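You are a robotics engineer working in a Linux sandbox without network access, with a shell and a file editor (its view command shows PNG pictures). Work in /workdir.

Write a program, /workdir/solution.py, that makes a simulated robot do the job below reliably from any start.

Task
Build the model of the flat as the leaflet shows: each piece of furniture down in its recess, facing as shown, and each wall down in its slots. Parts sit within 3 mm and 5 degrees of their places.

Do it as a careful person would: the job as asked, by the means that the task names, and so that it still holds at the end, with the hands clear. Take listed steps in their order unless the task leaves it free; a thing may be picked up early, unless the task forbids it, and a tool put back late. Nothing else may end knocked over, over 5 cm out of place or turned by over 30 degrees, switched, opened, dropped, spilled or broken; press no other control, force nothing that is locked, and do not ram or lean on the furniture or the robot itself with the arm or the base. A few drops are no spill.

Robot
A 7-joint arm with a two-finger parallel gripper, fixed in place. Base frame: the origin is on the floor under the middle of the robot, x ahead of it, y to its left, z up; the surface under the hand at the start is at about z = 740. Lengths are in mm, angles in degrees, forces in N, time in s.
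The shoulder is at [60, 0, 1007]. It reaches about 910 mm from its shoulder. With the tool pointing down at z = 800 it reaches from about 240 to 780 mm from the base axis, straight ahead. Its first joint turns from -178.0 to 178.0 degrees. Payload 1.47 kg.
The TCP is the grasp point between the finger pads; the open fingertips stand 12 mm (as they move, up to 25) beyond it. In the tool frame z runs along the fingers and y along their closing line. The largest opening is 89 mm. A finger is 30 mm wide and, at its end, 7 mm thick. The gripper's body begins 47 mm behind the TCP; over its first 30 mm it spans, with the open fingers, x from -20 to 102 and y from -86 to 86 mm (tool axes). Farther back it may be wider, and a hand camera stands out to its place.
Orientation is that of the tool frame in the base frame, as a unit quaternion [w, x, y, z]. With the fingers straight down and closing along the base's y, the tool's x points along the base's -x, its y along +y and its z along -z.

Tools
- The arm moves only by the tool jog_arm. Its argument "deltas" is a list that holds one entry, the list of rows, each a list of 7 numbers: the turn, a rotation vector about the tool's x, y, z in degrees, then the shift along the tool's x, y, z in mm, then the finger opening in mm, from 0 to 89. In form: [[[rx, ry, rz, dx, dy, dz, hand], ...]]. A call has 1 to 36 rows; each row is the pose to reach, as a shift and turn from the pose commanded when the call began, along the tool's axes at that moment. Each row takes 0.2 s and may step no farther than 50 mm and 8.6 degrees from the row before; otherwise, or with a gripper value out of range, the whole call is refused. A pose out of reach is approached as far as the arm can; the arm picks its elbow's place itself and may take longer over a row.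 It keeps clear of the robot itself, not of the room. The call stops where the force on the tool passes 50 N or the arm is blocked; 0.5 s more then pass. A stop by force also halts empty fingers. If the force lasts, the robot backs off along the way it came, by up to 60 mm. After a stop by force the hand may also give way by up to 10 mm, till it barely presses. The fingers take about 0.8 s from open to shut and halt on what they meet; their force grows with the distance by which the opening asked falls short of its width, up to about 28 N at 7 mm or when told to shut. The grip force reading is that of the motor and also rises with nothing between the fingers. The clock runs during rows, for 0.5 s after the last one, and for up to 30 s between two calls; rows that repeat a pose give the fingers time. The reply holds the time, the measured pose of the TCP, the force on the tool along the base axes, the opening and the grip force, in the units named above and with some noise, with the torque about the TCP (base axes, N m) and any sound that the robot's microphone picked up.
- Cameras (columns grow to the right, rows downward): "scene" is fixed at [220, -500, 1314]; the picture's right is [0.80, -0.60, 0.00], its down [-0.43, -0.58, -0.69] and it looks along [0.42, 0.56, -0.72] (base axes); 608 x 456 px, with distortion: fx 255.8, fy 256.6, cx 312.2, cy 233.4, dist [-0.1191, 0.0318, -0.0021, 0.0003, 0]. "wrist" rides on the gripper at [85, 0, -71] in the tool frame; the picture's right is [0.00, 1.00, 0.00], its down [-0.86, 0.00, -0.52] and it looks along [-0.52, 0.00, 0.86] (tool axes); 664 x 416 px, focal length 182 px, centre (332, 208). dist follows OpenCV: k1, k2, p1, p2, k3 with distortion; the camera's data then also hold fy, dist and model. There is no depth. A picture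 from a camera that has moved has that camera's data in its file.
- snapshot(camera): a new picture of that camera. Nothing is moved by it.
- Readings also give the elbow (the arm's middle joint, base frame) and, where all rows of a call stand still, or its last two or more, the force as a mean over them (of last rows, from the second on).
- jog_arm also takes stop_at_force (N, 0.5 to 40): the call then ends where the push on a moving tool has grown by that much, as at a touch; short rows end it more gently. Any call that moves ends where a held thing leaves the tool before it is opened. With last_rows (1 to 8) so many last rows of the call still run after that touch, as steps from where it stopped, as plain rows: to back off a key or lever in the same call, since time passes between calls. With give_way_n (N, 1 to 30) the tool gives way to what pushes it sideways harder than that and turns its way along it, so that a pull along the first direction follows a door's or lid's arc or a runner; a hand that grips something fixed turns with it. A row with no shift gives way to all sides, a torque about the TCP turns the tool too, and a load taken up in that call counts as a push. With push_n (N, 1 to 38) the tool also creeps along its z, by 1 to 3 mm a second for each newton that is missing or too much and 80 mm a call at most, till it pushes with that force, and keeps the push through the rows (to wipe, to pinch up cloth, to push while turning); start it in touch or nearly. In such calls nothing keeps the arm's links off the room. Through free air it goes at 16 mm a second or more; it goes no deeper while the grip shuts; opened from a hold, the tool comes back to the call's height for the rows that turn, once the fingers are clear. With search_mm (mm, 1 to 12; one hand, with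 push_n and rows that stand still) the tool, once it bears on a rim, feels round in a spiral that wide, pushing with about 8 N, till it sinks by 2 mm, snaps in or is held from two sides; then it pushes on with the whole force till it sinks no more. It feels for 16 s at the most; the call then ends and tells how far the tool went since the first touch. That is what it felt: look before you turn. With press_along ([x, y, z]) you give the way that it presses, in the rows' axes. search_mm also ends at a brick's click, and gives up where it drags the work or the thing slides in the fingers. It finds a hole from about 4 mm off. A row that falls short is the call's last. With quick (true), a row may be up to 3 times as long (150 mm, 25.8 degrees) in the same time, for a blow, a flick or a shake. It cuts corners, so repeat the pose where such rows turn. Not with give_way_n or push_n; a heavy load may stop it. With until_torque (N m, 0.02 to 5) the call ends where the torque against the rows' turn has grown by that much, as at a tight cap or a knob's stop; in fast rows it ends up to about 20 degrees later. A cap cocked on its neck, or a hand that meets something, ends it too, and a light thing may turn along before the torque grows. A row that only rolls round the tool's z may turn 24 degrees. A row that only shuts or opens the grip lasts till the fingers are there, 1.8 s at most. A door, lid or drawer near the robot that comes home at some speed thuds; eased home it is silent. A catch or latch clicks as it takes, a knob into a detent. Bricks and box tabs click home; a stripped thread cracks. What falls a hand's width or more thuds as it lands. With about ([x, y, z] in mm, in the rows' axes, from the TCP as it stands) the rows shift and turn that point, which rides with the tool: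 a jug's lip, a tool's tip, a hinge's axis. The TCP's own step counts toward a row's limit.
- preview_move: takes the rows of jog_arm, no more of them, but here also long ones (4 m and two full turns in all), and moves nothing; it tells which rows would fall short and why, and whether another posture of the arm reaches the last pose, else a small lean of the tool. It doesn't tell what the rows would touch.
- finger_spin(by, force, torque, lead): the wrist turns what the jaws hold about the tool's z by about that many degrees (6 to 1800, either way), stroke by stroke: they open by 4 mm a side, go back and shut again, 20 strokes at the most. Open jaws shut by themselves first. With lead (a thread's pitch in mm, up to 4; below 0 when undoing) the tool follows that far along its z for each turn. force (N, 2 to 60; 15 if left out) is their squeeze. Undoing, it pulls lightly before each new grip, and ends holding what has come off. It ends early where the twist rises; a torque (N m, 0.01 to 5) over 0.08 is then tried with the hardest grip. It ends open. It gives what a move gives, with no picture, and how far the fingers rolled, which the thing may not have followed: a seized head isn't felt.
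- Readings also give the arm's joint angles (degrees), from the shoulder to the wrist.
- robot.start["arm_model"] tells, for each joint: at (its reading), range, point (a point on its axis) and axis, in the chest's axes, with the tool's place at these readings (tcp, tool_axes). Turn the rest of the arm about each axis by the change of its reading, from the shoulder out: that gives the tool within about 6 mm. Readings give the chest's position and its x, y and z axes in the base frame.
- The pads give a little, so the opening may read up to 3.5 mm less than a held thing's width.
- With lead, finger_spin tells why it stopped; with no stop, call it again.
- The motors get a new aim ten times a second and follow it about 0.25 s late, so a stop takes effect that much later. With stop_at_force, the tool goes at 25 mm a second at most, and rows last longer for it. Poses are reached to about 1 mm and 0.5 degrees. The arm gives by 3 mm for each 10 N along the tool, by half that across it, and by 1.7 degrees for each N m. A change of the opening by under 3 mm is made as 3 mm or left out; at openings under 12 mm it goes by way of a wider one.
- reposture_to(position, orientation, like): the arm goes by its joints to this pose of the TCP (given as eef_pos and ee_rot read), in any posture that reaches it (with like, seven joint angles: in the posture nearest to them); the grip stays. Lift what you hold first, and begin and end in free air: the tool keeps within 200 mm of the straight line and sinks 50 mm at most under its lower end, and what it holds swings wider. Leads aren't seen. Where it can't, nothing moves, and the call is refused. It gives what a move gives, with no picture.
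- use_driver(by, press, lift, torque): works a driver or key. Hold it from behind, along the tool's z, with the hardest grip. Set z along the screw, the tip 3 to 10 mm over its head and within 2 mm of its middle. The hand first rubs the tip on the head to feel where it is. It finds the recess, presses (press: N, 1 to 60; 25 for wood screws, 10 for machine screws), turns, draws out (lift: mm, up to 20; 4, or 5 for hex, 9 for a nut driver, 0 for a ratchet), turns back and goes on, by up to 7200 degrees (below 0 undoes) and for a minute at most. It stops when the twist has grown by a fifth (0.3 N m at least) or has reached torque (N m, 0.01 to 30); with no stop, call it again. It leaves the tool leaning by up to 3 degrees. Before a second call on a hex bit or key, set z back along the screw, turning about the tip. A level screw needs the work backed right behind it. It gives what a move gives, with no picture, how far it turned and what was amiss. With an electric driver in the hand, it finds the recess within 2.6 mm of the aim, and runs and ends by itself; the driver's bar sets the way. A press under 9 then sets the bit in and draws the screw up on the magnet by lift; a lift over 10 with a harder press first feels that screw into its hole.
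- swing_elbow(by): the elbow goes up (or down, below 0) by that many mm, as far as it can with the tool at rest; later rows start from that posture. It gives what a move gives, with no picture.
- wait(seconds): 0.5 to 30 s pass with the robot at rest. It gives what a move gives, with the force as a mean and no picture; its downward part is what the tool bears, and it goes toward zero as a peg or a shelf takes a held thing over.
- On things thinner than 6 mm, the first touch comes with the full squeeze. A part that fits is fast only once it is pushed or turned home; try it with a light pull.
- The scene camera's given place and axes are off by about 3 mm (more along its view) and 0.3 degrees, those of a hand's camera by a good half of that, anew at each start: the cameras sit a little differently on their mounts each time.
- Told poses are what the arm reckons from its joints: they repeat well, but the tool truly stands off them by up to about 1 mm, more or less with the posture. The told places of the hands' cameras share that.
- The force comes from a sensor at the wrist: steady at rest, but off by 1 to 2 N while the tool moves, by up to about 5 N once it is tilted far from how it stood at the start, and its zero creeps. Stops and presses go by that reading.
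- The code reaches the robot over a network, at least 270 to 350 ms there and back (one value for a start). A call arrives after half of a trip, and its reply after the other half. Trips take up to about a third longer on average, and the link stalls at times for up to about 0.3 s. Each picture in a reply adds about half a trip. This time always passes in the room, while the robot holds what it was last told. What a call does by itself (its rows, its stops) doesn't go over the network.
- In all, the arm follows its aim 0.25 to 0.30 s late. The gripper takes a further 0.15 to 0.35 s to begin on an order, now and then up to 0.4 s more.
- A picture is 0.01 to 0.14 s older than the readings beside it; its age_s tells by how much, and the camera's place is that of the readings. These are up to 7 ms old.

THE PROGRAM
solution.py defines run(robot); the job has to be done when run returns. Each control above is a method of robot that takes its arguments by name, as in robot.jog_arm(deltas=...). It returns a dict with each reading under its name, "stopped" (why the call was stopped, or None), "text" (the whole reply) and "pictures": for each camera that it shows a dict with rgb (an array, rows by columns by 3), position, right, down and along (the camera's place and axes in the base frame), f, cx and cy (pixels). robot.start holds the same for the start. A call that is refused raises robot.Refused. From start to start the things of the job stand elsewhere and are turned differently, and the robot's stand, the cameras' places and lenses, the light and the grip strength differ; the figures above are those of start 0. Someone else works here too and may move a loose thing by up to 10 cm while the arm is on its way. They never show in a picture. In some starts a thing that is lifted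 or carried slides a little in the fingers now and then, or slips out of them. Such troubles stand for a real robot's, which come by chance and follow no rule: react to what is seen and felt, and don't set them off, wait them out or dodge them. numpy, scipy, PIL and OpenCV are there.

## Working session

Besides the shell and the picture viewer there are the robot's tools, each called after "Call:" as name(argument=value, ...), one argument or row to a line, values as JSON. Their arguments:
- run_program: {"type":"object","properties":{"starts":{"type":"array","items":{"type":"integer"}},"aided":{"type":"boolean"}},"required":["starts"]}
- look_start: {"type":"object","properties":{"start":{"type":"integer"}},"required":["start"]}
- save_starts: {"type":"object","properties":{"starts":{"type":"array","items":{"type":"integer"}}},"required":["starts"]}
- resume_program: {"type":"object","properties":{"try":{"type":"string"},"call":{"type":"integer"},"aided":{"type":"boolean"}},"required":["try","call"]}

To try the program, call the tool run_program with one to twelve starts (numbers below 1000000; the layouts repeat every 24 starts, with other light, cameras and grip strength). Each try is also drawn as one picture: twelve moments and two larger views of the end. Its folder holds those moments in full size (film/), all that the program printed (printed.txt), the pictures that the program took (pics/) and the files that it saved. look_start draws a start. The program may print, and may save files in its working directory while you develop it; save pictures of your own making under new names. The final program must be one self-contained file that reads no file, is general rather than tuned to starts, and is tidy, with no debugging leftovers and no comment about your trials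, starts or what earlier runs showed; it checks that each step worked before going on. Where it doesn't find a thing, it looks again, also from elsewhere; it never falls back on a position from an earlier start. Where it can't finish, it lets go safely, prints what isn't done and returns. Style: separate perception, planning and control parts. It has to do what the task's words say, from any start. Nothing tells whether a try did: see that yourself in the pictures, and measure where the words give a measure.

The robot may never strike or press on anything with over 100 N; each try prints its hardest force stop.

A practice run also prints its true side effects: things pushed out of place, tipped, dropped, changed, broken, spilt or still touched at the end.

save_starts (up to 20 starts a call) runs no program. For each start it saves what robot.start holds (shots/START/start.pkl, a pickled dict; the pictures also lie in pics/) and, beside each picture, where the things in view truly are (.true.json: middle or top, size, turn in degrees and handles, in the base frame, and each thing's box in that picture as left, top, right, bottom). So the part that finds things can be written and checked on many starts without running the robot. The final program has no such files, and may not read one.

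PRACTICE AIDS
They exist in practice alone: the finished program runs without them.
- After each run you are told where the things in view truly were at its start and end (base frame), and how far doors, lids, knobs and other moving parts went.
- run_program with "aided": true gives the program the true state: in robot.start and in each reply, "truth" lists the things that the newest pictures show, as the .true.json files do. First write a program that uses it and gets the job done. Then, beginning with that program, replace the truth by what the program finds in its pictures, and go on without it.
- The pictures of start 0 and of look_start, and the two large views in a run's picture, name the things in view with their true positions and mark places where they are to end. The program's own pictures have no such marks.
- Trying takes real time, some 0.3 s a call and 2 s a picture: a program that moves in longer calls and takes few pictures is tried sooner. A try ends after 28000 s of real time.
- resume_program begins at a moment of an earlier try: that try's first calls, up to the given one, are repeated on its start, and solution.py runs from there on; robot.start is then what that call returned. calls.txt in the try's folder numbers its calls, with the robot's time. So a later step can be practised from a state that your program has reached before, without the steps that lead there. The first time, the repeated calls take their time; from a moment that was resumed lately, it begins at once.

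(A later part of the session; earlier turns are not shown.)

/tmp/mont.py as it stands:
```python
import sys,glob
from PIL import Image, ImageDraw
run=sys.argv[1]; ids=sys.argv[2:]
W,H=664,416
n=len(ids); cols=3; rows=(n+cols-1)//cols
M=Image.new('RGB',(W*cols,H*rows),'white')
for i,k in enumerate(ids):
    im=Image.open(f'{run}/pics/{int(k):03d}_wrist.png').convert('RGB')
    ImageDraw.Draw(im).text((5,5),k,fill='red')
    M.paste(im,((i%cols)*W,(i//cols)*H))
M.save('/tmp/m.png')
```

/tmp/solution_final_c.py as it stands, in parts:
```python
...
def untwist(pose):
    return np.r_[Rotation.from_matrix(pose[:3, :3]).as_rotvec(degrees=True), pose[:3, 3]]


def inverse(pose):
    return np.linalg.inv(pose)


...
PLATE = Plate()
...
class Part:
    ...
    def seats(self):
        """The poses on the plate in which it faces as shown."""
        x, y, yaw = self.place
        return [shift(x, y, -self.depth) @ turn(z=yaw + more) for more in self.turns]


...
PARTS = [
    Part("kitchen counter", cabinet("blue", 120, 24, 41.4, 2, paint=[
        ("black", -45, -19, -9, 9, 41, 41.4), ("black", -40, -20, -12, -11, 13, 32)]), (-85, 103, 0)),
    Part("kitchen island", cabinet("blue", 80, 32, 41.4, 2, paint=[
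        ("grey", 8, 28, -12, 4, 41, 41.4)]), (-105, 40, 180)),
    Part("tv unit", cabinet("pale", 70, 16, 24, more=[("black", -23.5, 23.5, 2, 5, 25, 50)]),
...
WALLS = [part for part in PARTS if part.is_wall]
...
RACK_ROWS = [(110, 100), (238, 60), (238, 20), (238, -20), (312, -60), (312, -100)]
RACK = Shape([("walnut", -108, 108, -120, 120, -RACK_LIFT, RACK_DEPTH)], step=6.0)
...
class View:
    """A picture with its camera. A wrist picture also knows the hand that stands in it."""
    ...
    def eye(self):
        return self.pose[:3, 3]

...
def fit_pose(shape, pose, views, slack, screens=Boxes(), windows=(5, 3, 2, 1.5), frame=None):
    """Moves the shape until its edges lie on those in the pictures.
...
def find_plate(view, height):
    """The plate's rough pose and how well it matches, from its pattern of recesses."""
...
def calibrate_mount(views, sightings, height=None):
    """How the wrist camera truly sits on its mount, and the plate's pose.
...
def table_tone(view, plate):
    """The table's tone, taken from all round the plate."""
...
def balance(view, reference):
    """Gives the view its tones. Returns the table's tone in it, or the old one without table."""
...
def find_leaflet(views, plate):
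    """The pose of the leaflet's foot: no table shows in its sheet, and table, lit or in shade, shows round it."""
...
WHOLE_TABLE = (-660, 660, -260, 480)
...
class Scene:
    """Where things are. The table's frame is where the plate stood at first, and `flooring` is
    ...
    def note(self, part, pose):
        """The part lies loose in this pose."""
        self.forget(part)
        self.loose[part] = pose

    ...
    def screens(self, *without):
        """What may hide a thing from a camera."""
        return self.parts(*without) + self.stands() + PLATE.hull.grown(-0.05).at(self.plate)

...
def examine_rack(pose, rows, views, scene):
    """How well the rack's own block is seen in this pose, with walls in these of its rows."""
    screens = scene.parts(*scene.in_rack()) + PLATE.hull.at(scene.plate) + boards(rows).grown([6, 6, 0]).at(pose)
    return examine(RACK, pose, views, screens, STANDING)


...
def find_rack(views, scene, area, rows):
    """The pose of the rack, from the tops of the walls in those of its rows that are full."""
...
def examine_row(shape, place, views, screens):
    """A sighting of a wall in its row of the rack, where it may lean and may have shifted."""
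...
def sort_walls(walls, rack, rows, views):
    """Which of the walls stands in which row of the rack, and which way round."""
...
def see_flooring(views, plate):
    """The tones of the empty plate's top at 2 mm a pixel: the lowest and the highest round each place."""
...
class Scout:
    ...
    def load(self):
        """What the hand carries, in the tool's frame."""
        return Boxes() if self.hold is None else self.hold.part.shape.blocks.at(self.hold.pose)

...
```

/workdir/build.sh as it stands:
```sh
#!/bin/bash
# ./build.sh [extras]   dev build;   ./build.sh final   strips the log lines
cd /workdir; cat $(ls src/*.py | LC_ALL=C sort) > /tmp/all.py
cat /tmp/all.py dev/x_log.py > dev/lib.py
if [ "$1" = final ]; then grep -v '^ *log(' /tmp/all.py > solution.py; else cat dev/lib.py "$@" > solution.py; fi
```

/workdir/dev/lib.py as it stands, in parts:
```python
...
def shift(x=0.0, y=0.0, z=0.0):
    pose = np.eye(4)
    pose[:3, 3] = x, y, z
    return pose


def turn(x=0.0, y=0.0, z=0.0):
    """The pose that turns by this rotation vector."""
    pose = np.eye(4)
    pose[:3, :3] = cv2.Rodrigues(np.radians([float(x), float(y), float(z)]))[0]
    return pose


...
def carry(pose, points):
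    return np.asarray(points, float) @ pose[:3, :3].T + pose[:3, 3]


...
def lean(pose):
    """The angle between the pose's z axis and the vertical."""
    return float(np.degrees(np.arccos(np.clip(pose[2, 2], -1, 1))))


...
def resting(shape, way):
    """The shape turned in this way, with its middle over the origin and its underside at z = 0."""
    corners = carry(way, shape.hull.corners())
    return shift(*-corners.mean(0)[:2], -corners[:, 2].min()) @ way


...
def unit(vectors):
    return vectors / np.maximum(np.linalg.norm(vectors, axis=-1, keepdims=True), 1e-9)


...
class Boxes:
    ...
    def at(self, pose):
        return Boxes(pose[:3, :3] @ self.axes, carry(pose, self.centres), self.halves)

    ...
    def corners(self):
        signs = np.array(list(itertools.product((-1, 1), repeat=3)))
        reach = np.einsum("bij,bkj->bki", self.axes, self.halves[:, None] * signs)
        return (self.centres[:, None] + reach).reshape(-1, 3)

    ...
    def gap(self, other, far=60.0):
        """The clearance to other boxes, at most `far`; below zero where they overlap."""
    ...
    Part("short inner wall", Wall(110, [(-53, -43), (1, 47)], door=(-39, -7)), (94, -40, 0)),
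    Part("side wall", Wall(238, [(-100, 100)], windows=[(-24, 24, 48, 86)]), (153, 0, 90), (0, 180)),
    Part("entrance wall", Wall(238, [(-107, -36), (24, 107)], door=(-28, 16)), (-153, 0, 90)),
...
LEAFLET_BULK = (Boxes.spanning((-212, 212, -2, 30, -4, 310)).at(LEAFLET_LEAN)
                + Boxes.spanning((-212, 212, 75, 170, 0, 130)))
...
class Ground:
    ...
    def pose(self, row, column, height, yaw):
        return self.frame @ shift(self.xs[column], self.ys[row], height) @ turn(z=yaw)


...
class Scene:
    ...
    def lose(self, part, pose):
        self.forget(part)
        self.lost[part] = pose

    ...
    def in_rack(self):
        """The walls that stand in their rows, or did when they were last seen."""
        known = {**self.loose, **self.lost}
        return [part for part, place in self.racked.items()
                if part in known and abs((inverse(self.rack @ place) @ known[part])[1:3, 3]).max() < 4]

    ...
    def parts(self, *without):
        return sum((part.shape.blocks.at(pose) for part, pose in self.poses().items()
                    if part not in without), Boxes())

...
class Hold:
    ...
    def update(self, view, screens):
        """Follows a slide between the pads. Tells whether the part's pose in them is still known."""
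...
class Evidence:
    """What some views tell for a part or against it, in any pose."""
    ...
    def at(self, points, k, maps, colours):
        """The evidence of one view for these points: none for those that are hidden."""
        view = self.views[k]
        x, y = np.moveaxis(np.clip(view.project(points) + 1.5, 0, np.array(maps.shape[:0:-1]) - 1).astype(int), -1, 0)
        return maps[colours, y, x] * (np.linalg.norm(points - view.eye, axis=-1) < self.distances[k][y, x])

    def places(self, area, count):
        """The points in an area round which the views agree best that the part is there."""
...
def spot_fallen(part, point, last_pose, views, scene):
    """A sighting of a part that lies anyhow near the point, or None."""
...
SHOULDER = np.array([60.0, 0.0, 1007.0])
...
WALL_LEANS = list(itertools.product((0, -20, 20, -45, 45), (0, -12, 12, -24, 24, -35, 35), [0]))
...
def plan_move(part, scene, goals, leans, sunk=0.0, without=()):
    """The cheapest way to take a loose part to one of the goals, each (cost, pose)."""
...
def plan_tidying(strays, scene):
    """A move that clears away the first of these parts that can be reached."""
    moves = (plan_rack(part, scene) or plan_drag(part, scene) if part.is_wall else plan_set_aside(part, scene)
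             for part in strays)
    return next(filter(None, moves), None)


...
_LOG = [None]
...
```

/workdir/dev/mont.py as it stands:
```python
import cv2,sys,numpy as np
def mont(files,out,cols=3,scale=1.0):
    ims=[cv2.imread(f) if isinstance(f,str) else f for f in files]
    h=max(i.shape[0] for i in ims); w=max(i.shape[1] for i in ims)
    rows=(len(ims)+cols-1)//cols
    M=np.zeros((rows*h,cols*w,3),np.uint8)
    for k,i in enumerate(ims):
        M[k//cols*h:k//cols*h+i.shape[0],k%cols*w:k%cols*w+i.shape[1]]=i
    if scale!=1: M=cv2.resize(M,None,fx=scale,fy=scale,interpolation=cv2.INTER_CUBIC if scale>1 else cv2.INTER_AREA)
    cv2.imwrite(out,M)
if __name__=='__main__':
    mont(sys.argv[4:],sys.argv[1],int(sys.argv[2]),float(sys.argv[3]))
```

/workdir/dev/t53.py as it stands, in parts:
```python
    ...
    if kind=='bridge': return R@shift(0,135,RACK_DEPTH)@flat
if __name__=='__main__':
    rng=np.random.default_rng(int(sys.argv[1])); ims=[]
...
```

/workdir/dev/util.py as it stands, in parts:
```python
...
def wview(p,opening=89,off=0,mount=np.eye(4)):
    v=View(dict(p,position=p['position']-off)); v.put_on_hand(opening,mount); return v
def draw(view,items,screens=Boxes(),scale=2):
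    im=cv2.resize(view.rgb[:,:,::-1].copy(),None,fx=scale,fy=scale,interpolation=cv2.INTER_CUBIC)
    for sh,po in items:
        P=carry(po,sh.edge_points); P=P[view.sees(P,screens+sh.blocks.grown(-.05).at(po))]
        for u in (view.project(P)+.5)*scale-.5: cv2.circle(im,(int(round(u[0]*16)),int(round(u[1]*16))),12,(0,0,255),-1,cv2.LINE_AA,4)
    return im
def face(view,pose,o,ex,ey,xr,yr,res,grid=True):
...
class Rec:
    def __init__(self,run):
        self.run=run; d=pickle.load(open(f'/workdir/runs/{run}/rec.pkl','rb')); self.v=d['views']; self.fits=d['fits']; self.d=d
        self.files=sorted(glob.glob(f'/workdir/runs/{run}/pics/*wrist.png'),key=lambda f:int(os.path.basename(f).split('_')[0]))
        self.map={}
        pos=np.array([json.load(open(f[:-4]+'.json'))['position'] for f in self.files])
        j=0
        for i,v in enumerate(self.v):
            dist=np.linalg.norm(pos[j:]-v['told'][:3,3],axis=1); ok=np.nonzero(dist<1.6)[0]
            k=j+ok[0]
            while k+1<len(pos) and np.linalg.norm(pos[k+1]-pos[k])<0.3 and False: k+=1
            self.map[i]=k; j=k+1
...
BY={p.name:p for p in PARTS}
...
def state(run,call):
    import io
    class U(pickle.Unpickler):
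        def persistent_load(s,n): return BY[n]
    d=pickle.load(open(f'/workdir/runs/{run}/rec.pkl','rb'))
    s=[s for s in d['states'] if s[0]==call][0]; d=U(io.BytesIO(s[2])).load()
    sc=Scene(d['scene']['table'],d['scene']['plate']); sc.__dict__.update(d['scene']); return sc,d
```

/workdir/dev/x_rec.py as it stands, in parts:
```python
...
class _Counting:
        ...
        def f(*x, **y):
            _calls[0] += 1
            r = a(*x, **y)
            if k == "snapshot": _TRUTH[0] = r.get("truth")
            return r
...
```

```bash
cd /workdir; ./build.sh dev/x_rec.py; cp /tmp/solution_final_c.py solution.py; cat dev/cam.py | head -30; cat dev/x_log.py; cat > dev/t62.py <<'E'
from util import *
run='069_start129'
def pic(k,opening=89,mount=np.eye(4)): return wview(cam.load(f'/workdir/runs/{run}/pics/{k:03d}_wrist.png'),opening,0,mount)
ks=sorted(int(os.path.basename(f).split('_')[0]) for f in glob.glob(f'/workdir/runs/{run}/pics/*wrist.png'))
print(ks[:22])
sc=View(cam.load(f'/workdir/runs/{run}/pics/001_scene.png'))
m,P=find_plate(sc,766); tone=table_tone(sc,P); balance(sc,tone)
V=[pic(k) for k in ks[1:6]]
tone=np.median([table_tone(v,P) for v in V],axis=0)
for v in V: tone=balance(v,tone)
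_,rough=max((find_plate(v,P[2,3]) for v in V[::2]),key=lambda f:f[0])
P=fit_pose(PLATE,rough,V,[.01,.01,3,8,8,.01],windows=(8,6,4,2)).pose
leaf=find_leaflet([sc]+V,P)
fits=[(v,fit_pose(PLATE,P,[v],[1,1,1,5,5,5])) for v in V]
M,P=calibrate_mount([v for v,_ in fits],[inverse(v.pose)@f.pose for v,f in fits],766.0)
for v in V: v.pose=v.told@M
scene=Scene(P,P,leaf); scene.flooring=see_flooring(V,P)
def view(k,opening=89):
    v=pic(k,opening,M); balance(v,tone); return v
V+=[view(k) for k in ks[6:13]]
s=find_rack(V,scene,WHOLE_TABLE,RACK_ROWS); scene.rack=s.pose
V+=[view(k) for k in ks[13:15]]
scene.racked=sort_walls(WALLS,scene.rack,RACK_ROWS,V)
print(untwist(P),untwist(leaf),untwist(scene.rack),s.score)
for p in PARTS[:-2]: scene.seated[p]=p.seats()[0]
scene.note(BY['back wall'],scene.rack@scene.racked[BY['back wall']]); scene.surveyed=True
import io
class Pk(pickle.Pickler):
    def persistent_id(self,o): return o.name if isinstance(o,Part) else None
with open('/tmp/s129.pkl','wb') as f: Pk(f).dump((scene.__dict__,M,tone))
E
python3 dev/t62.py
```

```text
import numpy as np, cv2, pickle, json
def rays(p,uv):
    uv=np.asarray(uv,float).reshape(-1,2)
    K=np.array([[p['f'],0,p['cx']],[0,p.get('fy',p['f']),p['cy']],[0,0,1]])
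    n=cv2.undistortPoints(uv.reshape(-1,1,2),K,np.array(p.get('dist',np.zeros(5)),float)).reshape(-1,2)
    R=np.array([p['right'],p['down'],p['along']])
    return np.c_[n,np.ones(len(n))]@R
def onz(p,uv,z):
    d=rays(p,uv); o=np.array(p['position'])
    return o+d*((z-o[2])/d[:,2:3])
def proj(p,X):
    R=np.array([p['right'],p['down'],p['along']])
    c=(np.asarray(X,float).reshape(-1,3)-np.array(p['position']))@R.T
    x=c[:,0]/c[:,2];y=c[:,1]/c[:,2]
    if 'dist' in p:
        k1,k2,p1,p2,k3=p['dist'];r2=x*x+y*y;g=1+k1*r2+k2*r2*r2+k3*r2**3
        x,y=x*g+2*p1*x*y+p2*(r2+2*x*x),y*g+p1*(r2+2*y*y)+2*p2*x*y
    return np.c_[p['f']*x+p['cx'],p.get('fy',p['f'])*y+p['cy']]
def tri(ps,uvs):
    A=np.zeros((3,3));b=np.zeros(3)
    for p,uv in zip(ps,uvs):
        d=rays(p,uv)[0];d/=np.linalg.norm(d);M=np.eye(3)-np.outer(d,d);A+=M;b+=M@np.array(p['position'])
    return np.linalg.solve(A,b)
def start(s): return pickle.load(open(f'/workdir/shots/{s}/start.pkl','rb'))
def load(f):
    p=json.load(open(f[:-4]+'.json')); p['rgb']=cv2.imread(f)[:,:,::-1].copy()
    for k in ['position','right','down','along']: p[k]=np.array(p[k])
    return p
def rect(p,o,ex,ey,xr,yr,res):
    xs=np.arange(xr[0],xr[1],res); ys=np.arange(yr[1],yr[0],-res)


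_LOG = [None]
def log(*words):
    np.set_printoptions(precision=2, suppress=True, linewidth=200)
    if _LOG[0] is not None:
        print(*[np.round(w, 2) if isinstance(w, (float, np.ndarray)) else w for w in words], file=_LOG[0], flush=True)
[0, 5, 9, 12, 16, 20, 32, 37, 40, 44, 48, 51, 55, 59, 63, 67, 69, 73, 75, 80, 91, 93]
[ -0.    -0.   -90.09 568.59 -49.67 766.09] [  0.     0.   -85.74 801.79 -52.29 738.7 ] [   0.01    0.   -161.62  640.27  287.7   746.8 ] 0.7689892700313236
```

```bash
cd /workdir; cat > dev/s129.py <<'E'
from util import *
import lib
run='069_start129'
class U(pickle.Unpickler):
    def persistent_load(s,n): return BY[n]
def load():
    d,M,tone=U(open('/tmp/s129.pkl','rb')).load()
    scene=Scene(d['table'],d['plate']); scene.__dict__.update(d)
    def view(k,opening=89):
        v=wview(cam.load(f'/workdir/runs/{run}/pics/{k:03d}_wrist.png'),opening,0,M); balance(v,tone); return v
    return scene,view
lib._LOG[0]=sys.stdout
E
cat > dev/t63.py <<'E'
from s129 import *
scene,view=load(); part=BY['balcony wall']
last=scene.rack@shift(0,100,45)@resting(part.shape,turn(y=90))
scene.lose(part,last)
views=[view(1333)]
x,y,_=carry(inverse(scene.table),last[:3,3])
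ims=[]
for point in Evidence(part,views,scene).places((x-220,x+220,y-220,y+220),2):
    near=views+[view(k) for k in (1337,1341,1346)]
    s=spot_fallen(part,point,last,near,scene)
    print(point,s and (untwist(s.pose),s.edges,s.colours,lean(s.pose),s.pose[2,:3]))
    if s:
        ims=[draw(v,[(part.shape,s.pose)],scale=1) for v in near]; 
        scene.note(part,s.pose)
        t=time.time(); m=plan_tidying([part],scene); print(type(m),time.time()-t)
        if isinstance(m,Drag): print([untwist(p) for p in m.stops],m.opening)
        break
cv2.imwrite('/tmp/m.png',np.vstack([np.hstack(ims[:2]),np.hstack(ims[2:])]))
E
python3 dev/t63.py
```

```text
   places [(np.float64(0.35), 719.0, 214.0, 791.0)]
   fallen 0.85 0.81 0.38 93
   fallen 0.85 0.81 0.38 93
[719.23 213.55 791.09] (array([-67.05, -74.45,  63.02, 808.63,  84.72, 764.97]), 0.849933598937583, np.float64(0.8069568488472553), 93.26421663187698, array([ 0.11, -0.99, -0.06]))
<class 'NoneType'> 12.840225458145142
```

View /tmp/m.png

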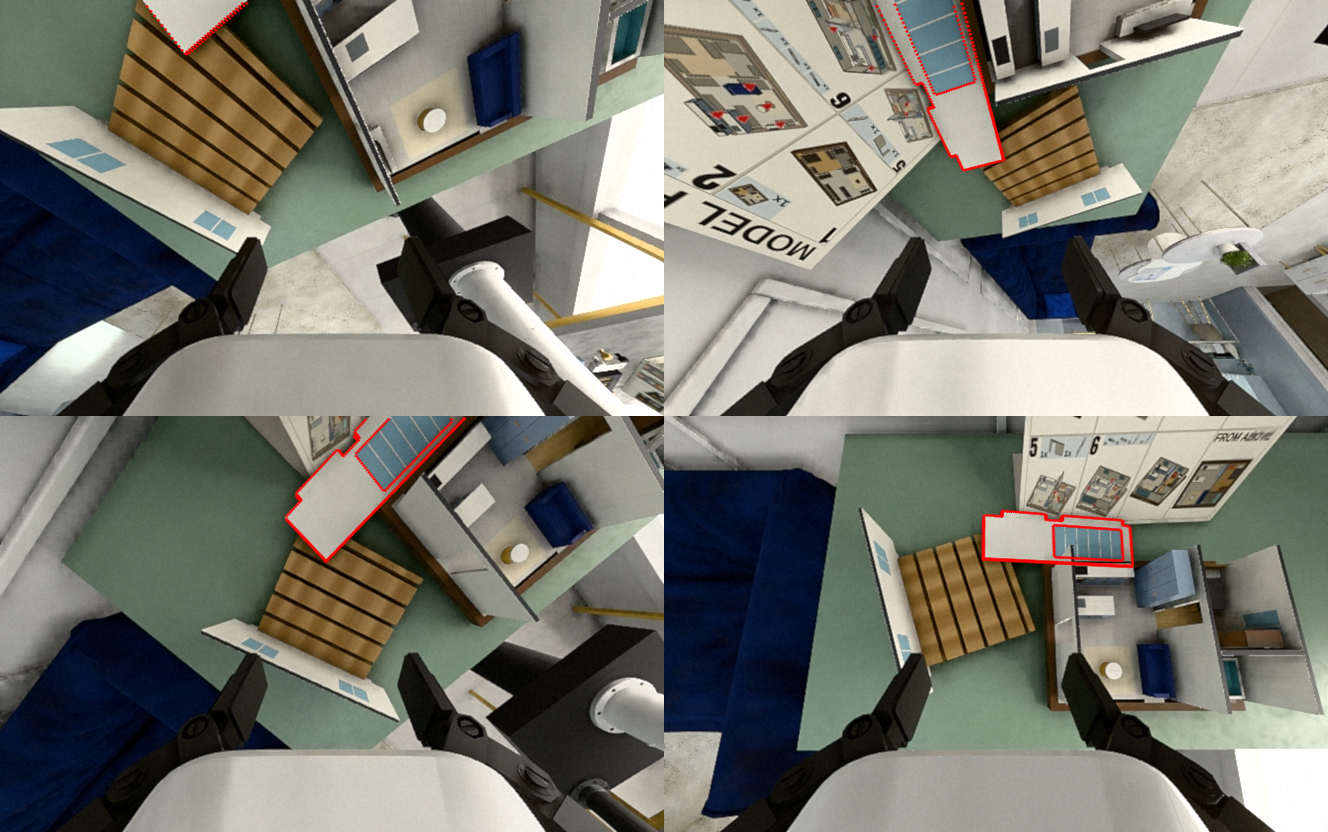

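```bash
cd /workdir; nproc; cat > dev/t64.py <<'E'
from util import *
from multiprocessing import Pool
def upright_goals(part,scene,ways):
    taken = [scene.racked[other][1, 3] for other in scene.in_rack() if other is not part]
    rows = [y for _, y in RACK_ROWS if all(abs(y - other) > 10 for other in taken)]
    things = scene.parts(part) + LEAFLET_BULK.at(scene.leaflet)
    goals = [(abs(x) / 30, scene.rack @ shift(x, y) @ turn(z=yaw) @ resting(part.shape, way))
             for x, y, yaw, way in itertools.product((0, -25, 25, -50, 50), rows, (0, 180), ways)]
    return [(cost, goal) for cost, goal in goals if part.shape.hull.at(goal).gap(things, 15) > 12],rows
def one(a):
    run,name=a
    R=pickle.load(open(f'/workdir/runs/{run}/rec.pkl','rb'))
    c=[s[0] for s in R['states'] if s[1]==name]
    if not c: return run,name,'none'
    scene,d=state(run,c[0]); part=BY[name]
    if part not in scene.loose: return run,name,'lost'
    up,rows=upright_goals(part,scene,[np.eye(4)]); out=[]
    for y in {rows[0],rows[-1]}:
        for yaw in (0,180):
            pose=scene.rack@shift(0,y)@turn(z=yaw)@resting(part.shape,turn(y=90))
            toward=pose[:3,2]@unit((SHOULDER-pose[:3,3])*[1,1,0])
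            t=time.time(); m=plan_move(part,replace(scene,loose={**scene.loose,part:pose}),up,WALL_LEANS)
            out.append(f"[y{y} tw{toward:+.1f} {'--' if m is None else round(m.cost)} {time.time()-t:.0f}s]")
    return run,name,np.round(scene.rack[:2,3]),' '.join(out)
runs=[os.path.basename(os.path.dirname(f)) for f in sorted(glob.glob('/workdir/runs/0[46][93]_*/rec.pkl')) if '043' not in f]
if __name__=='__main__':
  with Pool(os.cpu_count()) as p:
    for r in p.imap(one,[(r,n) for r in runs for n in ('balcony wall','side wall')]): print(*r,flush=True)
E
timeout 570 python3 dev/t64.py
```

```text
2
049_start80 balcony wall [529. 411.] [y-60 tw+0.6 4 3s] [y-60 tw-0.5 7 3s] [y100 tw+0.8 1 3s] [y100 tw-0.7 1 3s]
049_start80 side wall [529. 411.] [y100 tw+0.8 1 3s] [y100 tw-0.7 1 3s] [y20 tw+0.7 1 3s] [y20 tw-0.6 1 3s]
049_start81 balcony wall [640. 287.] [y-60 tw+1.0 10 8s] [y-60 tw-1.0 -- 8s] [y100 tw+1.0 13 14s] [y100 tw-1.0 -- 10s]
049_start81 side wall [640. 287.] [y100 tw+1.0 20 15s] [y100 tw-1.0 -- 10s] [y20 tw+1.0 20 17s] [y20 tw-1.0 -- 11s]
049_start82 balcony wall [537. 399.] [y-60 tw+0.9 5 4s] [y-60 tw-0.9 -- 11s] [y100 tw+1.0 6 5s] [y100 tw-1.0 -- 12s]
049_start82 side wall [537. 399.] [y100 tw+1.0 11 11s] [y100 tw-1.0 -- 13s] [y20 tw+1.0 9 8s] [y20 tw-0.9 -- 12s]
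049_start83 balcony wall [508. 459.] [y-60 tw+0.7 4 3s] [y-60 tw-0.6 7 4s] [y100 tw+0.8 0 3s] [y100 tw-0.7 1 3s]
049_start83 side wall [508. 459.] [y100 tw+0.8 1 3s] [y100 tw-0.7 1 3s] [y20 tw+0.7 1 3s] [y20 tw-0.6 2 3s]
049_start84 balcony wall [456. 375.] [y-60 tw+0.6 2 3s] [y-60 tw-0.5 3 3s] [y100 tw+0.7 0 3s] [y100 tw-0.6 0 3s]
049_start84 side wall [456. 375.] [y100 tw+0.7 1 3s] [y100 tw-0.6 1 3s] [y20 tw+0.7 1 3s] [y20 tw-0.5 1 3s]
049_start85 balcony wall [116. 603.] [y-60 tw+0.8 4 4s] [y-60 tw-0.8 -- 11s] [y100 tw+0.9 4 5s] [y100 tw-0.9 -- 16s]
049_start85 side wall [116. 603.] [y100 tw+0.9 5 5s] [y100 tw-0.9 -- 15s] [y20 tw+0.9 5 4s] [y20 tw-0.8 -- 14s]
049_start86 balcony wall [550. 323.] [y-60 tw+0.9 5 5s] [y-60 tw-0.9 15 10s] [y100 tw+1.0 6 5s] [y100 tw-1.0 13 10s]
049_start86 side wall [550. 323.] [y100 tw+1.0 11 11s] [y100 tw-1.0 -- 14s] [y20 tw+1.0 8 8s] [y20 tw-0.9 -- 14s]
049_start87 balcony wall [135. 685.] [y-60 tw+0.8 4 3s] [y-60 tw-0.8 -- 8s] [y100 tw+0.9 4 4s] [y100 tw-0.9 -- 11s]
049_start87 side wall [135. 685.] [y100 tw+0.9 5 5s] [y100 tw-0.9 -- 11s] [y20 tw+0.9 5 4s] [y20 tw-0.9 -- 11s]
049_start88 balcony wall [510. 359.] [y-60 tw+0.8 2 3s] [y-60 tw-0.7 6 4s] [y100 tw+0.9 2 3s] [y100 tw-0.8 2 3s]
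049_start88 side wall [510. 359.] [y100 tw+0.9 3 3s] [y100 tw-0.8 3 3s] [y20 tw+0.8 3 3s] [y20 tw-0.8 3 3s]
049_start89 balcony wall none
049_start89 side wall none
049_start90 balcony wall [512. 459.] [y-60 tw+0.5 4 3s] [y-60 tw-0.4 8 4s] [y100 tw+0.7 1 3s] [y100 tw-0.5 1 3s]
049_start90 side wall [512. 459.] [y100 tw+0.7 1 3s] [y100 tw-0.5 1 3s] [y20 tw+0.6 1 3s] [y20 tw-0.5 4 3s]
049_start91 balcony wall [543. 398.] [y-60 tw+0.7 4 3s] [y-60 tw-0.6 10 5s] [y100 tw+0.8 1 3s] [y100 tw-0.8 1 3s]
049_start91 side wall [543. 398.] [y100 tw+0.8 2 3s] [y100 tw-0.8 2 3s] [y20 tw+0.8 2 3s] [y20 tw-0.7 2 3s]
063_start100 balcony wall [161. 685.] [y-60 tw+0.8 4 3s] [y-60 tw-0.7 -- 9s] [y100 tw+0.9 2 3s] [y100 tw-0.8 21 11s]
063_start100 side wall [161. 685.] [y100 tw+0.9 2 3s] [y100 tw-0.8 12 8s] [y20 tw+0.8 2 3s] [y20 tw-0.8 15 8s]
063_start101 balcony wall [496. 396.] [y-60 tw+0.9 4 3s] [y-60 tw-0.8 8 5s] [y100 tw+1.0 4 3s] [y100 tw-1.0 4 4s]
063_start101 side wall [496. 396.] [y100 tw+1.0 8 7s] [y100 tw-1.0 -- 15s] [y20 tw+0.9 7 7s] [y20 tw-0.9 -- 15s]
063_start102 balcony wall [109. 661.] [y-60 tw+0.7 4 3s] [y-60 tw-0.7 -- 9s] [y100 tw+0.8 3 4s] [y100 tw-0.8 22 14s]
063_start102 side wall [109. 661.] [y100 tw+0.8 2 3s] [y100 tw-0.8 8 7s] [y20 tw+0.8 2 3s] [y20 tw-0.7 11 8s]
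063_start103 balcony wall [211. 617.] [y-60 tw+0.9 4 4s] [y-60 tw-0.8 -- 12s] [y100 tw+1.0 4 5s] [y100 tw-0.9 -- 14s]
063_start103 side wall [211. 617.] [y100 tw+1.0 6 5s] [y100 tw-0.9 -- 14s] [y20 tw+0.9 5 4s] [y20 tw-0.9 -- 12s]
063_start92 balcony wall [537. 295.] [y-60 tw+1.0 9 10s] [y-60 tw-1.0 -- 14s] [y100 tw+1.0 10 11s] [y100 tw-1.0 -- 15s]
063_start92 side wall [537. 295.] [y100 tw+1.0 21 17s] [y100 tw-1.0 -- 13s] [y20 tw+1.0 18 17s] [y20 tw-1.0 -- 15s]
063_start93 balcony wall [164. 653.] [y-60 tw+0.9 5 4s] [y-60 tw-0.9 -- 9s] [y100 tw+1.0 6 5s] [y100 tw-1.0 -- 10s]
063_start93 side wall [164. 653.] [y100 tw+1.0 11 10s] [y100 tw-1.0 -- 11s] [y20 tw+1.0 9 7s] [y20 tw-1.0 -- 11s]
063_start94 balcony wall [171. 639.] [y-60 tw+0.9 4 3s] [y-60 tw-0.8 -- 9s] [y100 tw+1.0 5 4s] [y100 tw-0.9 -- 12s]
063_start94 side wall [171. 639.] [y100 tw+1.0 6 5s] [y100 tw-0.9 -- 12s] [y20 tw+0.9 5 4s] [y20 tw-0.9 -- 12s]
063_start95 balcony wall [472. 378.] [y-60 tw+0.6 2 3s] [y-60 tw-0.5 3 3s] [y100 tw+0.7 0 3s] [y100 tw-0.6 0 3s]
063_start95 side wall [472. 378.] [y100 tw+0.7 2 3s] [y100 tw-0.6 2 3s] [y20 tw+0.6 2 3s] [y20 tw-0.5 2 3s]
063_start96 balcony wall [576. 359.] [y-60 tw+0.8 3 3s] [y-60 tw-0.8 11 6s] [y100 tw+0.9 3 4s] [y100 tw-0.9 5 4s]
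063_start96 side wall [576. 359.] [y100 tw+0.9 6 5s] [y100 tw-0.9 -- 15s] [y20 tw+0.9 5 5s] [y20 tw-0.9 -- 14s]
063_start97 balcony wall [155. 702.] [y-60 tw+0.6 7 3s] [y-60 tw-0.6 -- 9s] [y100 tw+0.8 3 3s] [y100 tw-0.7 21 13s]
063_start97 side wall [155. 702.] [y100 tw+0.8 2 4s] [y100 tw-0.7 5 4s] [y20 tw+0.7 2 3s] [y20 tw-0.6 8 5s]
```

```bash
cd /workdir; cmp solution.py /tmp/solution_final_c.py && echo same; diff -r src /tmp/src_final_c && echo srcsame; pgrep -af python | head; cat > dev/t65.py <<'E'
from s129 import *
scene,view=load(); part=BY['balcony wall']; back=BY['back wall']
# the search after the drag, as in the try
scene.lose(part,scene.table@shift(-280,-150,-20)@turn(z=90)@turn(x=90))
views=[view(k) for k in (1358,1360)]
rows=[(p.shape.size[0],scene.racked[p][1,3]) for p in scene.in_rack()]
print(rows)
for vs in (views,views+[view(k) for k in (1363,1366,1369,1372,1376)]):
    s=find_rack(vs,scene,WHOLE_TABLE,rows)
    rack=s.pose
    print('rack',untwist(rack),s.score,examine_rack(rack,rows,vs,scene).score,examine_rack(scene.rack,rows,vs,scene).score)
if rack[:3,0]@scene.rack[:3,0]<0: rack=rack@shift(y=2*np.mean(rows,axis=0)[1])@turn(z=180)
scene.note(back,rack@scene.racked[back]); scene.rack=rack
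ims=[]
for first,near in (((1464,1466),(1470,1473,1476)),((1511,1514),(1517,1520,1523)),((1570,1573),(1576,1579,1582))):
    place=shift(0,100,0); scene.racked[part]=place; scene.lose(part,rack@place)
    vs=[view(k) for k in first]
    for yaw in (0,180):
        s=examine_row(part.shape,rack@place@turn(z=yaw),vs,scene.screens(part)); print('row',yaw,untwist(inverse(rack)@s.pose),s.edges,s.colours)
    allv=vs+[view(k) for k in near]
    s=spot_fallen(part,carry(rack@place,[0,0,50]),rack@place,allv,scene)
    print('fallen',s and (untwist(inverse(rack)@s.pose),s.edges,s.colours,lean(s.pose)))
    ims+=[draw(v,[(RACK,rack),(back.shape,scene.loose[back])]+([(part.shape,s.pose)] if s else []),scale=1) for v in (allv[0],allv[3])]
cv2.imwrite('/tmp/m.png',np.vstack([np.hstack(ims[i:i+2]) for i in (0,2,4)]))
E
timeout 560 python3 dev/t65.py
```

```text
same
srcsame
[(np.float64(312.0), np.float64(-99.99999999999994))]
  rack [(np.float64(0.77), np.float64(0.31)), (np.float64(0.78), np.float64(0.69)), (np.float64(0.33), np.float64(0.09))]
rack [   0.     -0.   -179.35  414.77  305.91  746.79] 0.7784143301507129 0.6924734699891327 0.13459442587153753
  rack [(np.float64(0.76), np.float64(0.18)), (np.float64(0.78), np.float64(0.67)), (np.float64(0.41), np.float64(0.18))]
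rack [  -0.     -0.   -179.4   414.54  306.51  746.79] 0.7756809126012368 0.6744469950912394 0.13442435402494657
row 0 [-6.   -0.01  0.14 -6.87 98.58  0.07] 0.42105263157894735 0.5741653202782553
row 180 [  0.     9.42 179.7    5.26  98.47   0.07] 0.4876441515650741 0.8227859475558073
   fallen 0.87 0.93 0.2 0
   fallen 0.87 0.93 0.2 0
fallen (array([  -0.05,    0.18, -179.96,   -1.33,  100.66,   20.39]), 0.8676737160120845, np.float64(0.9337926786380871), 0.11841029626747747)
row 0 [-3.   -0.01  0.2  -0.81 97.44  0.02] 0.5068762278978389 0.7274264039752654
row 180 [   0.01   -4.71 -179.74   -1.07   97.45    0.02] 0.43223443223443225 0.5107822465827788
   fallen 0.88 0.86 0.19 0
   fallen 0.88 0.86 0.19 0
fallen (array([  0.01,   0.07,   0.21,  -0.55, 100.31,  20.54]), 0.8817204301075269, np.float64(0.8608157233930206), 0.06979199100798614)
row 0 [-3.    0.   -0.17 -2.22 98.55  0.02] 0.5187376725838264 0.7249310094166639
row 180 [  0.01   4.71 179.76   6.78  98.51   0.02] 0.4177215189873418 0.507503425837092
   fallen 0.87 0.86 0.2 0
   fallen 0.87 0.86 0.2 0
fallen (array([  0.05,   0.1 ,  -0.14,  -1.63, 101.29,  20.68]), 0.872327428222358, np.float64(0.8636089156844466), 0.11069947852404687)
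```

View /tmp/m.png

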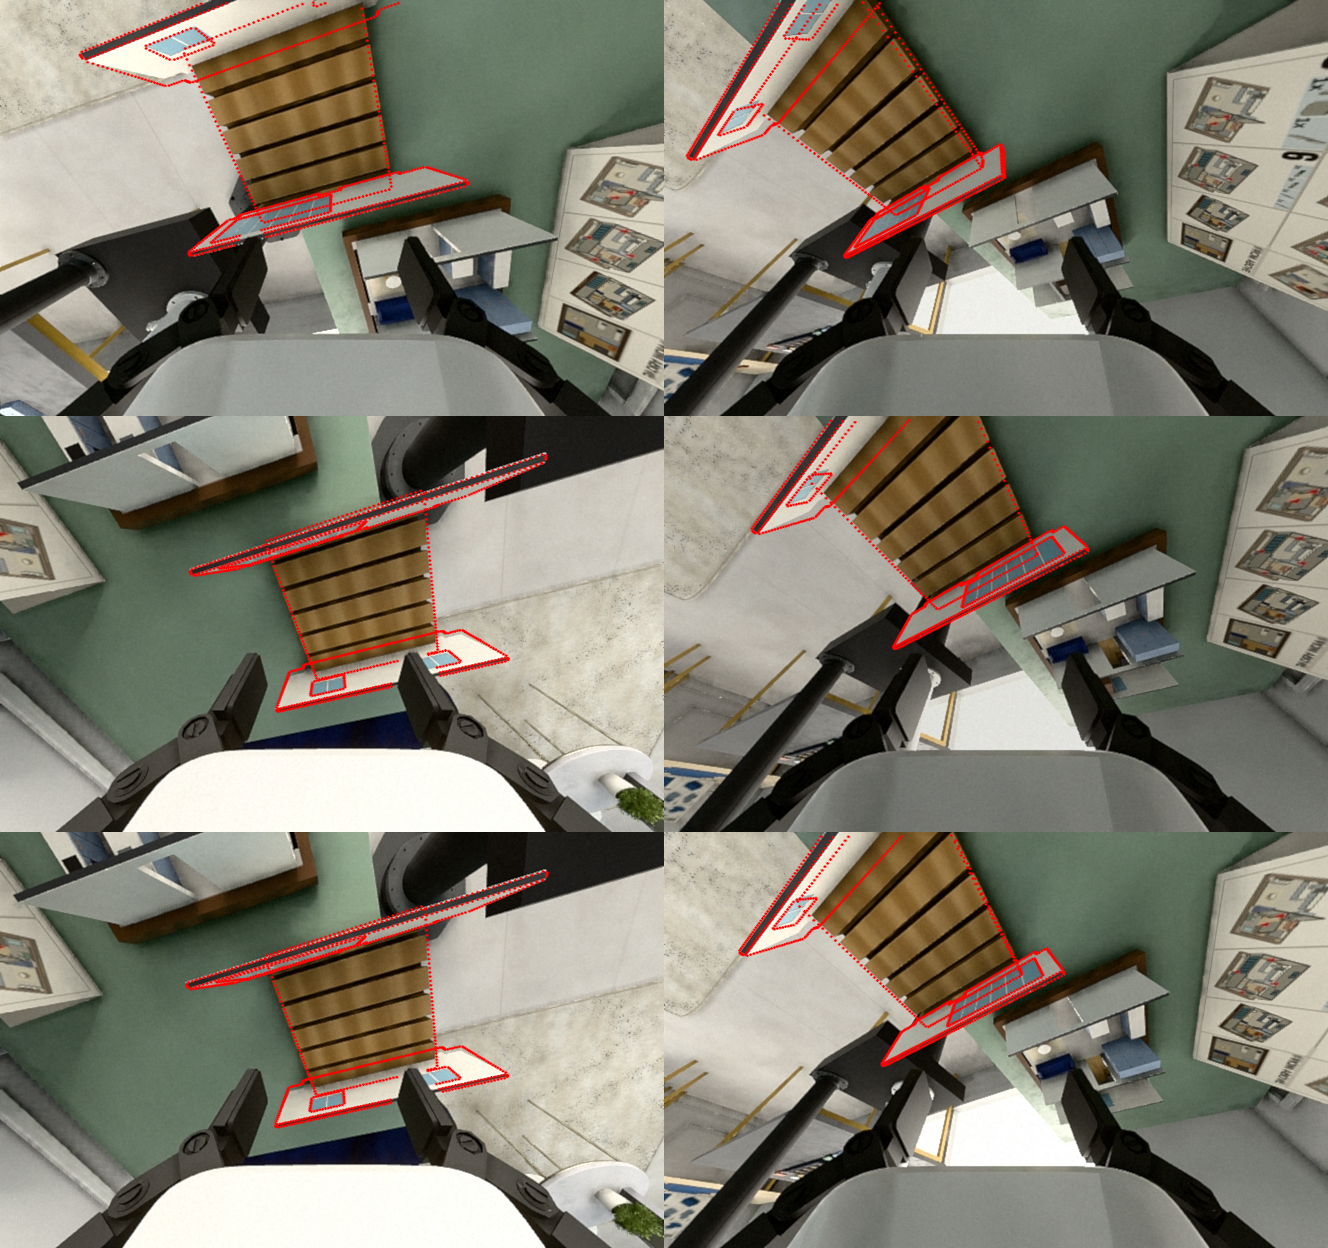

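```bash
cd /workdir; cat > dev/t66.py <<'E'
from s129 import *
scene,view=load()
rack=shift(414.6,306.2,746.79)@turn(z=-179.38)
ims=[]
for k,r in ((1358,rack),(1366,rack),(1369,rack),(752,scene.rack),(779,scene.rack),(1333,scene.rack)):
    v=view(k)
    ims.append(face(v,r,[0,0,24],[1,0,0],[0,1,0],(-130,130),(-140,140),0.45,grid=False))
cv2.imwrite('/tmp/m2.png',np.vstack([np.hstack(ims[:3]),np.hstack(ims[3:])]))
E
python3 dev/t66.py
```

```text
(no output)
```

View /tmp/m2.png

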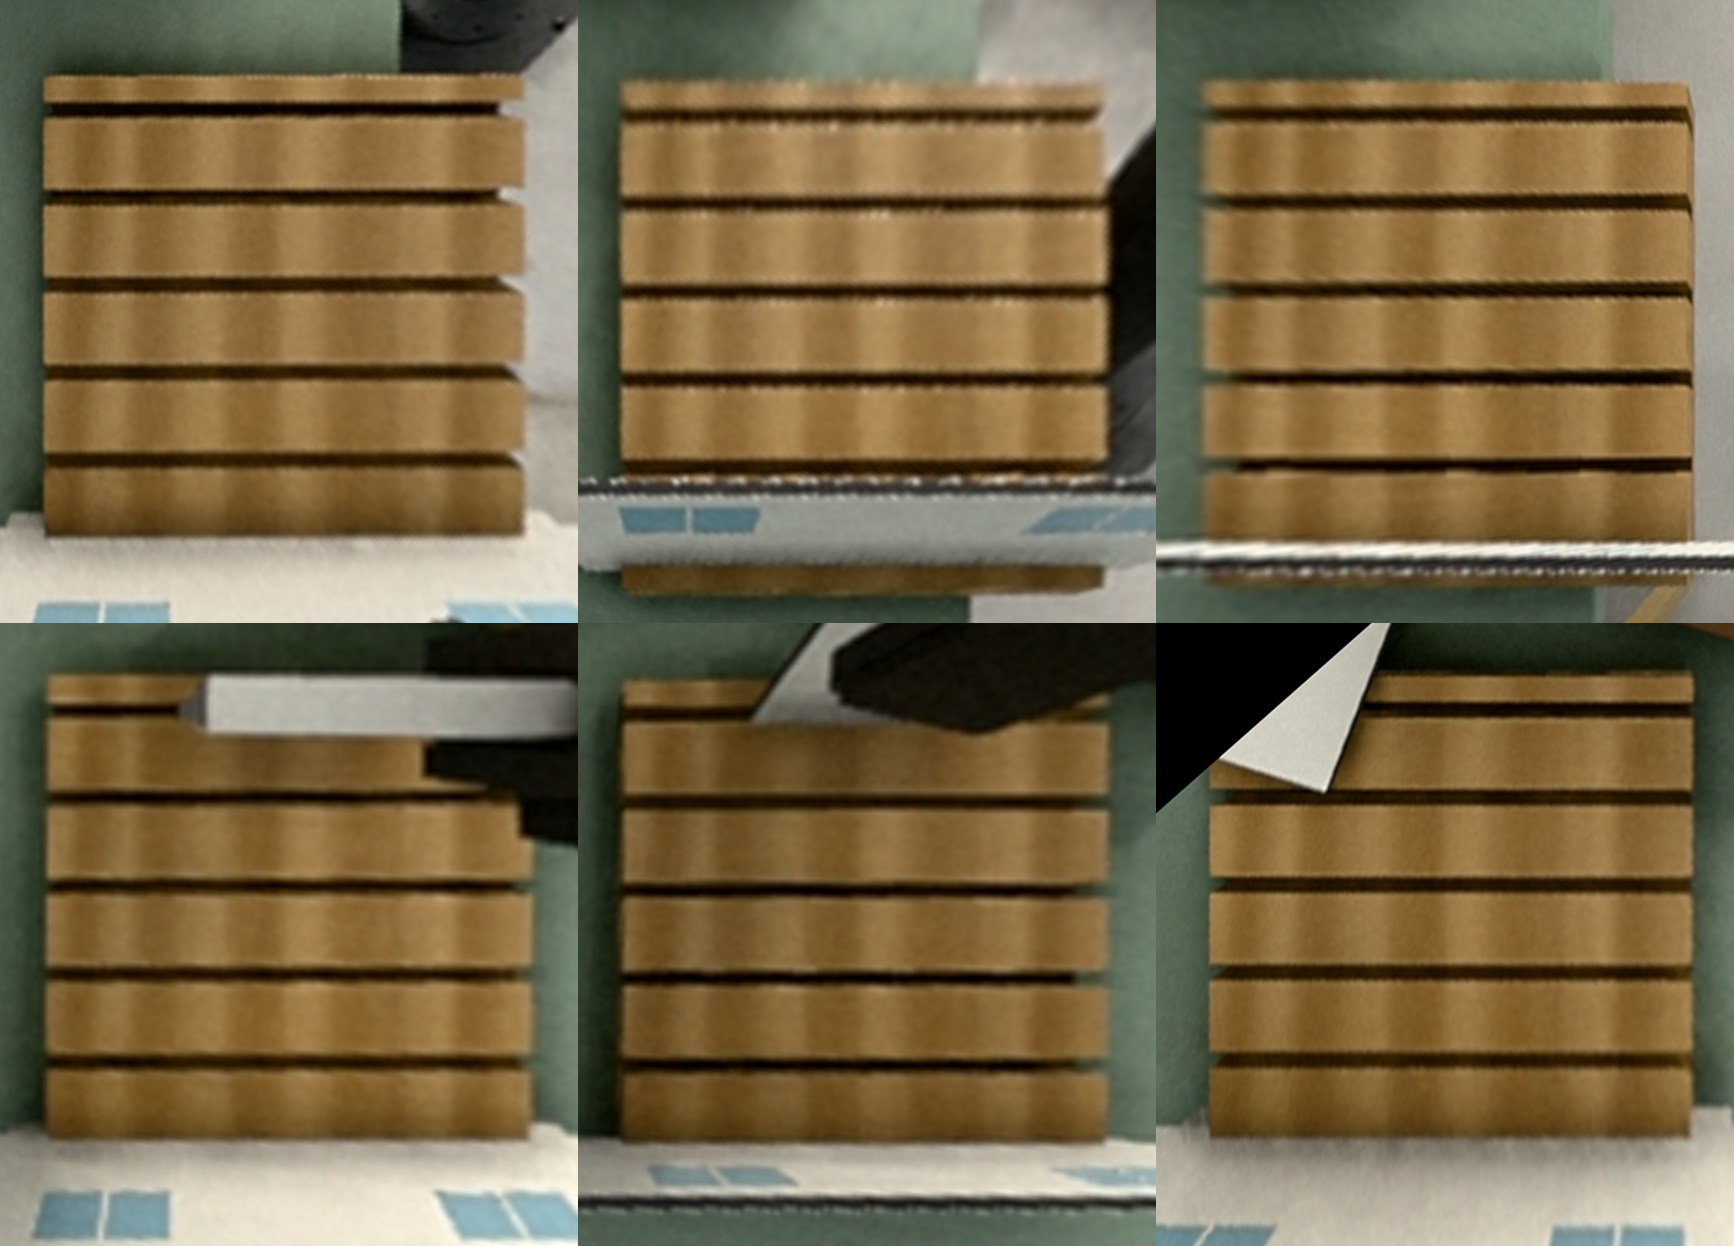

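```bash
cd /workdir; cat > dev/t67.py <<'E'
from s129 import *
scene,view=load(); part=BY['balcony wall']; back=BY['back wall']
ims=[]
last=None
for yaw in (0,180):
  for way in (90,-90):
    p=scene.rack@shift(0,100)@turn(z=yaw)@resting(part.shape,turn(y=way))
    if p[:3,2]@unit((SHOULDER-p[:3,3])*[1,1,0])<0 and p[2,0]<0: last=p
print(untwist(last))
sets=[((736,),(740,742,745)),((773,),(777,779,782)),((787,791,795),(813,817,821)),((833,),(837,)),((844,),(848,852,856))]
for first,near in sets:
    scene.lose(part,last)
    vs=[view(k) for k in first]
    x,y,_=carry(inverse(scene.table),last[:3,3])
    pts=Evidence(part,vs,scene).places((x-220,x+220,y-220,y+220),2)
    allv=sorted(vs,key=lambda v:np.linalg.norm(v.eye-last[:3,3]))[:2]+[view(k) for k in near]
    s=spot_fallen(part,pts[0] if pts else last[:3,3],last,allv,scene)
    print(first,'fallen',s and (untwist(inverse(last)@s.pose),s.edges,s.colours, 'top',carry(s.pose,part.shape.hull.corners())[:,2].max()),flush=True)
    ims+=[draw(v,([(part.shape,s.pose)] if s else []),scale=1) for v in (allv[0],allv[-1],allv[-2])]
cv2.imwrite('/tmp/m.png',np.vstack([np.hstack(ims[i:i+3]) for i in range(0,len(ims),3)]))
E
timeout 560 python3 dev/t67.py
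```

```text
[-14.42  89.15  14.42 624.33 177.02 902.8 ]
   places [(np.float64(0.49), 760.0, 357.0, 796.0)]
   fallen 0.87 0.71 0.12 90
   fallen 0.87 0.7 0.12 90
(736,) fallen (array([ 0.27, -0.11,  0.18, -0.17, -0.42, -1.49]), 0.8703923900118906, np.float64(0.7049035787003793), 'top', np.float64(1059.1737353618987))
   places [(np.float64(0.49), 775.0, 362.0, 796.0)]
   fallen 0.86 0.77 0.05 90
   fallen 0.86 0.77 0.05 90
(773,) fallen None
   places [(np.float64(0.59), 669.0, 182.0, 826.0)]
   fallen 0.82 0.83 0.13 90
   fallen 0.83 0.83 0.13 90
(787, 791, 795) fallen (array([ 0.05, -0.01, -0.17, -0.41, -1.03,  0.5 ]), 0.8313364055299539, np.float64(0.8283372007926857), 'top', np.float64(1059.2530866867728))
   places [(np.float64(0.35), 654.0, 207.0, 791.0)]
   fallen 0.52 0.75 0.12 91
   fallen 0.94 0.81 0.12 90
(833,) fallen (array([-1.78, -0.1 , -5.41, -0.14, 13.01,  0.75]), 0.9429429429429429, np.float64(0.8118673613449588), 'top', np.float64(1058.5585222109548))
   places [(np.float64(0.36), 669.0, 207.0, 791.0)]
   fallen 0.64 0.68 0.19 90
   fallen 0.65 0.68 0.19 90
(844,) fallen (array([ -1.28,  -0.29,  -5.71, -24.1 ,  16.  ,   0.8 ]), 0.6458635703918723, np.float64(0.6751768100911871), 'top', np.float64(1082.831995191742))
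```

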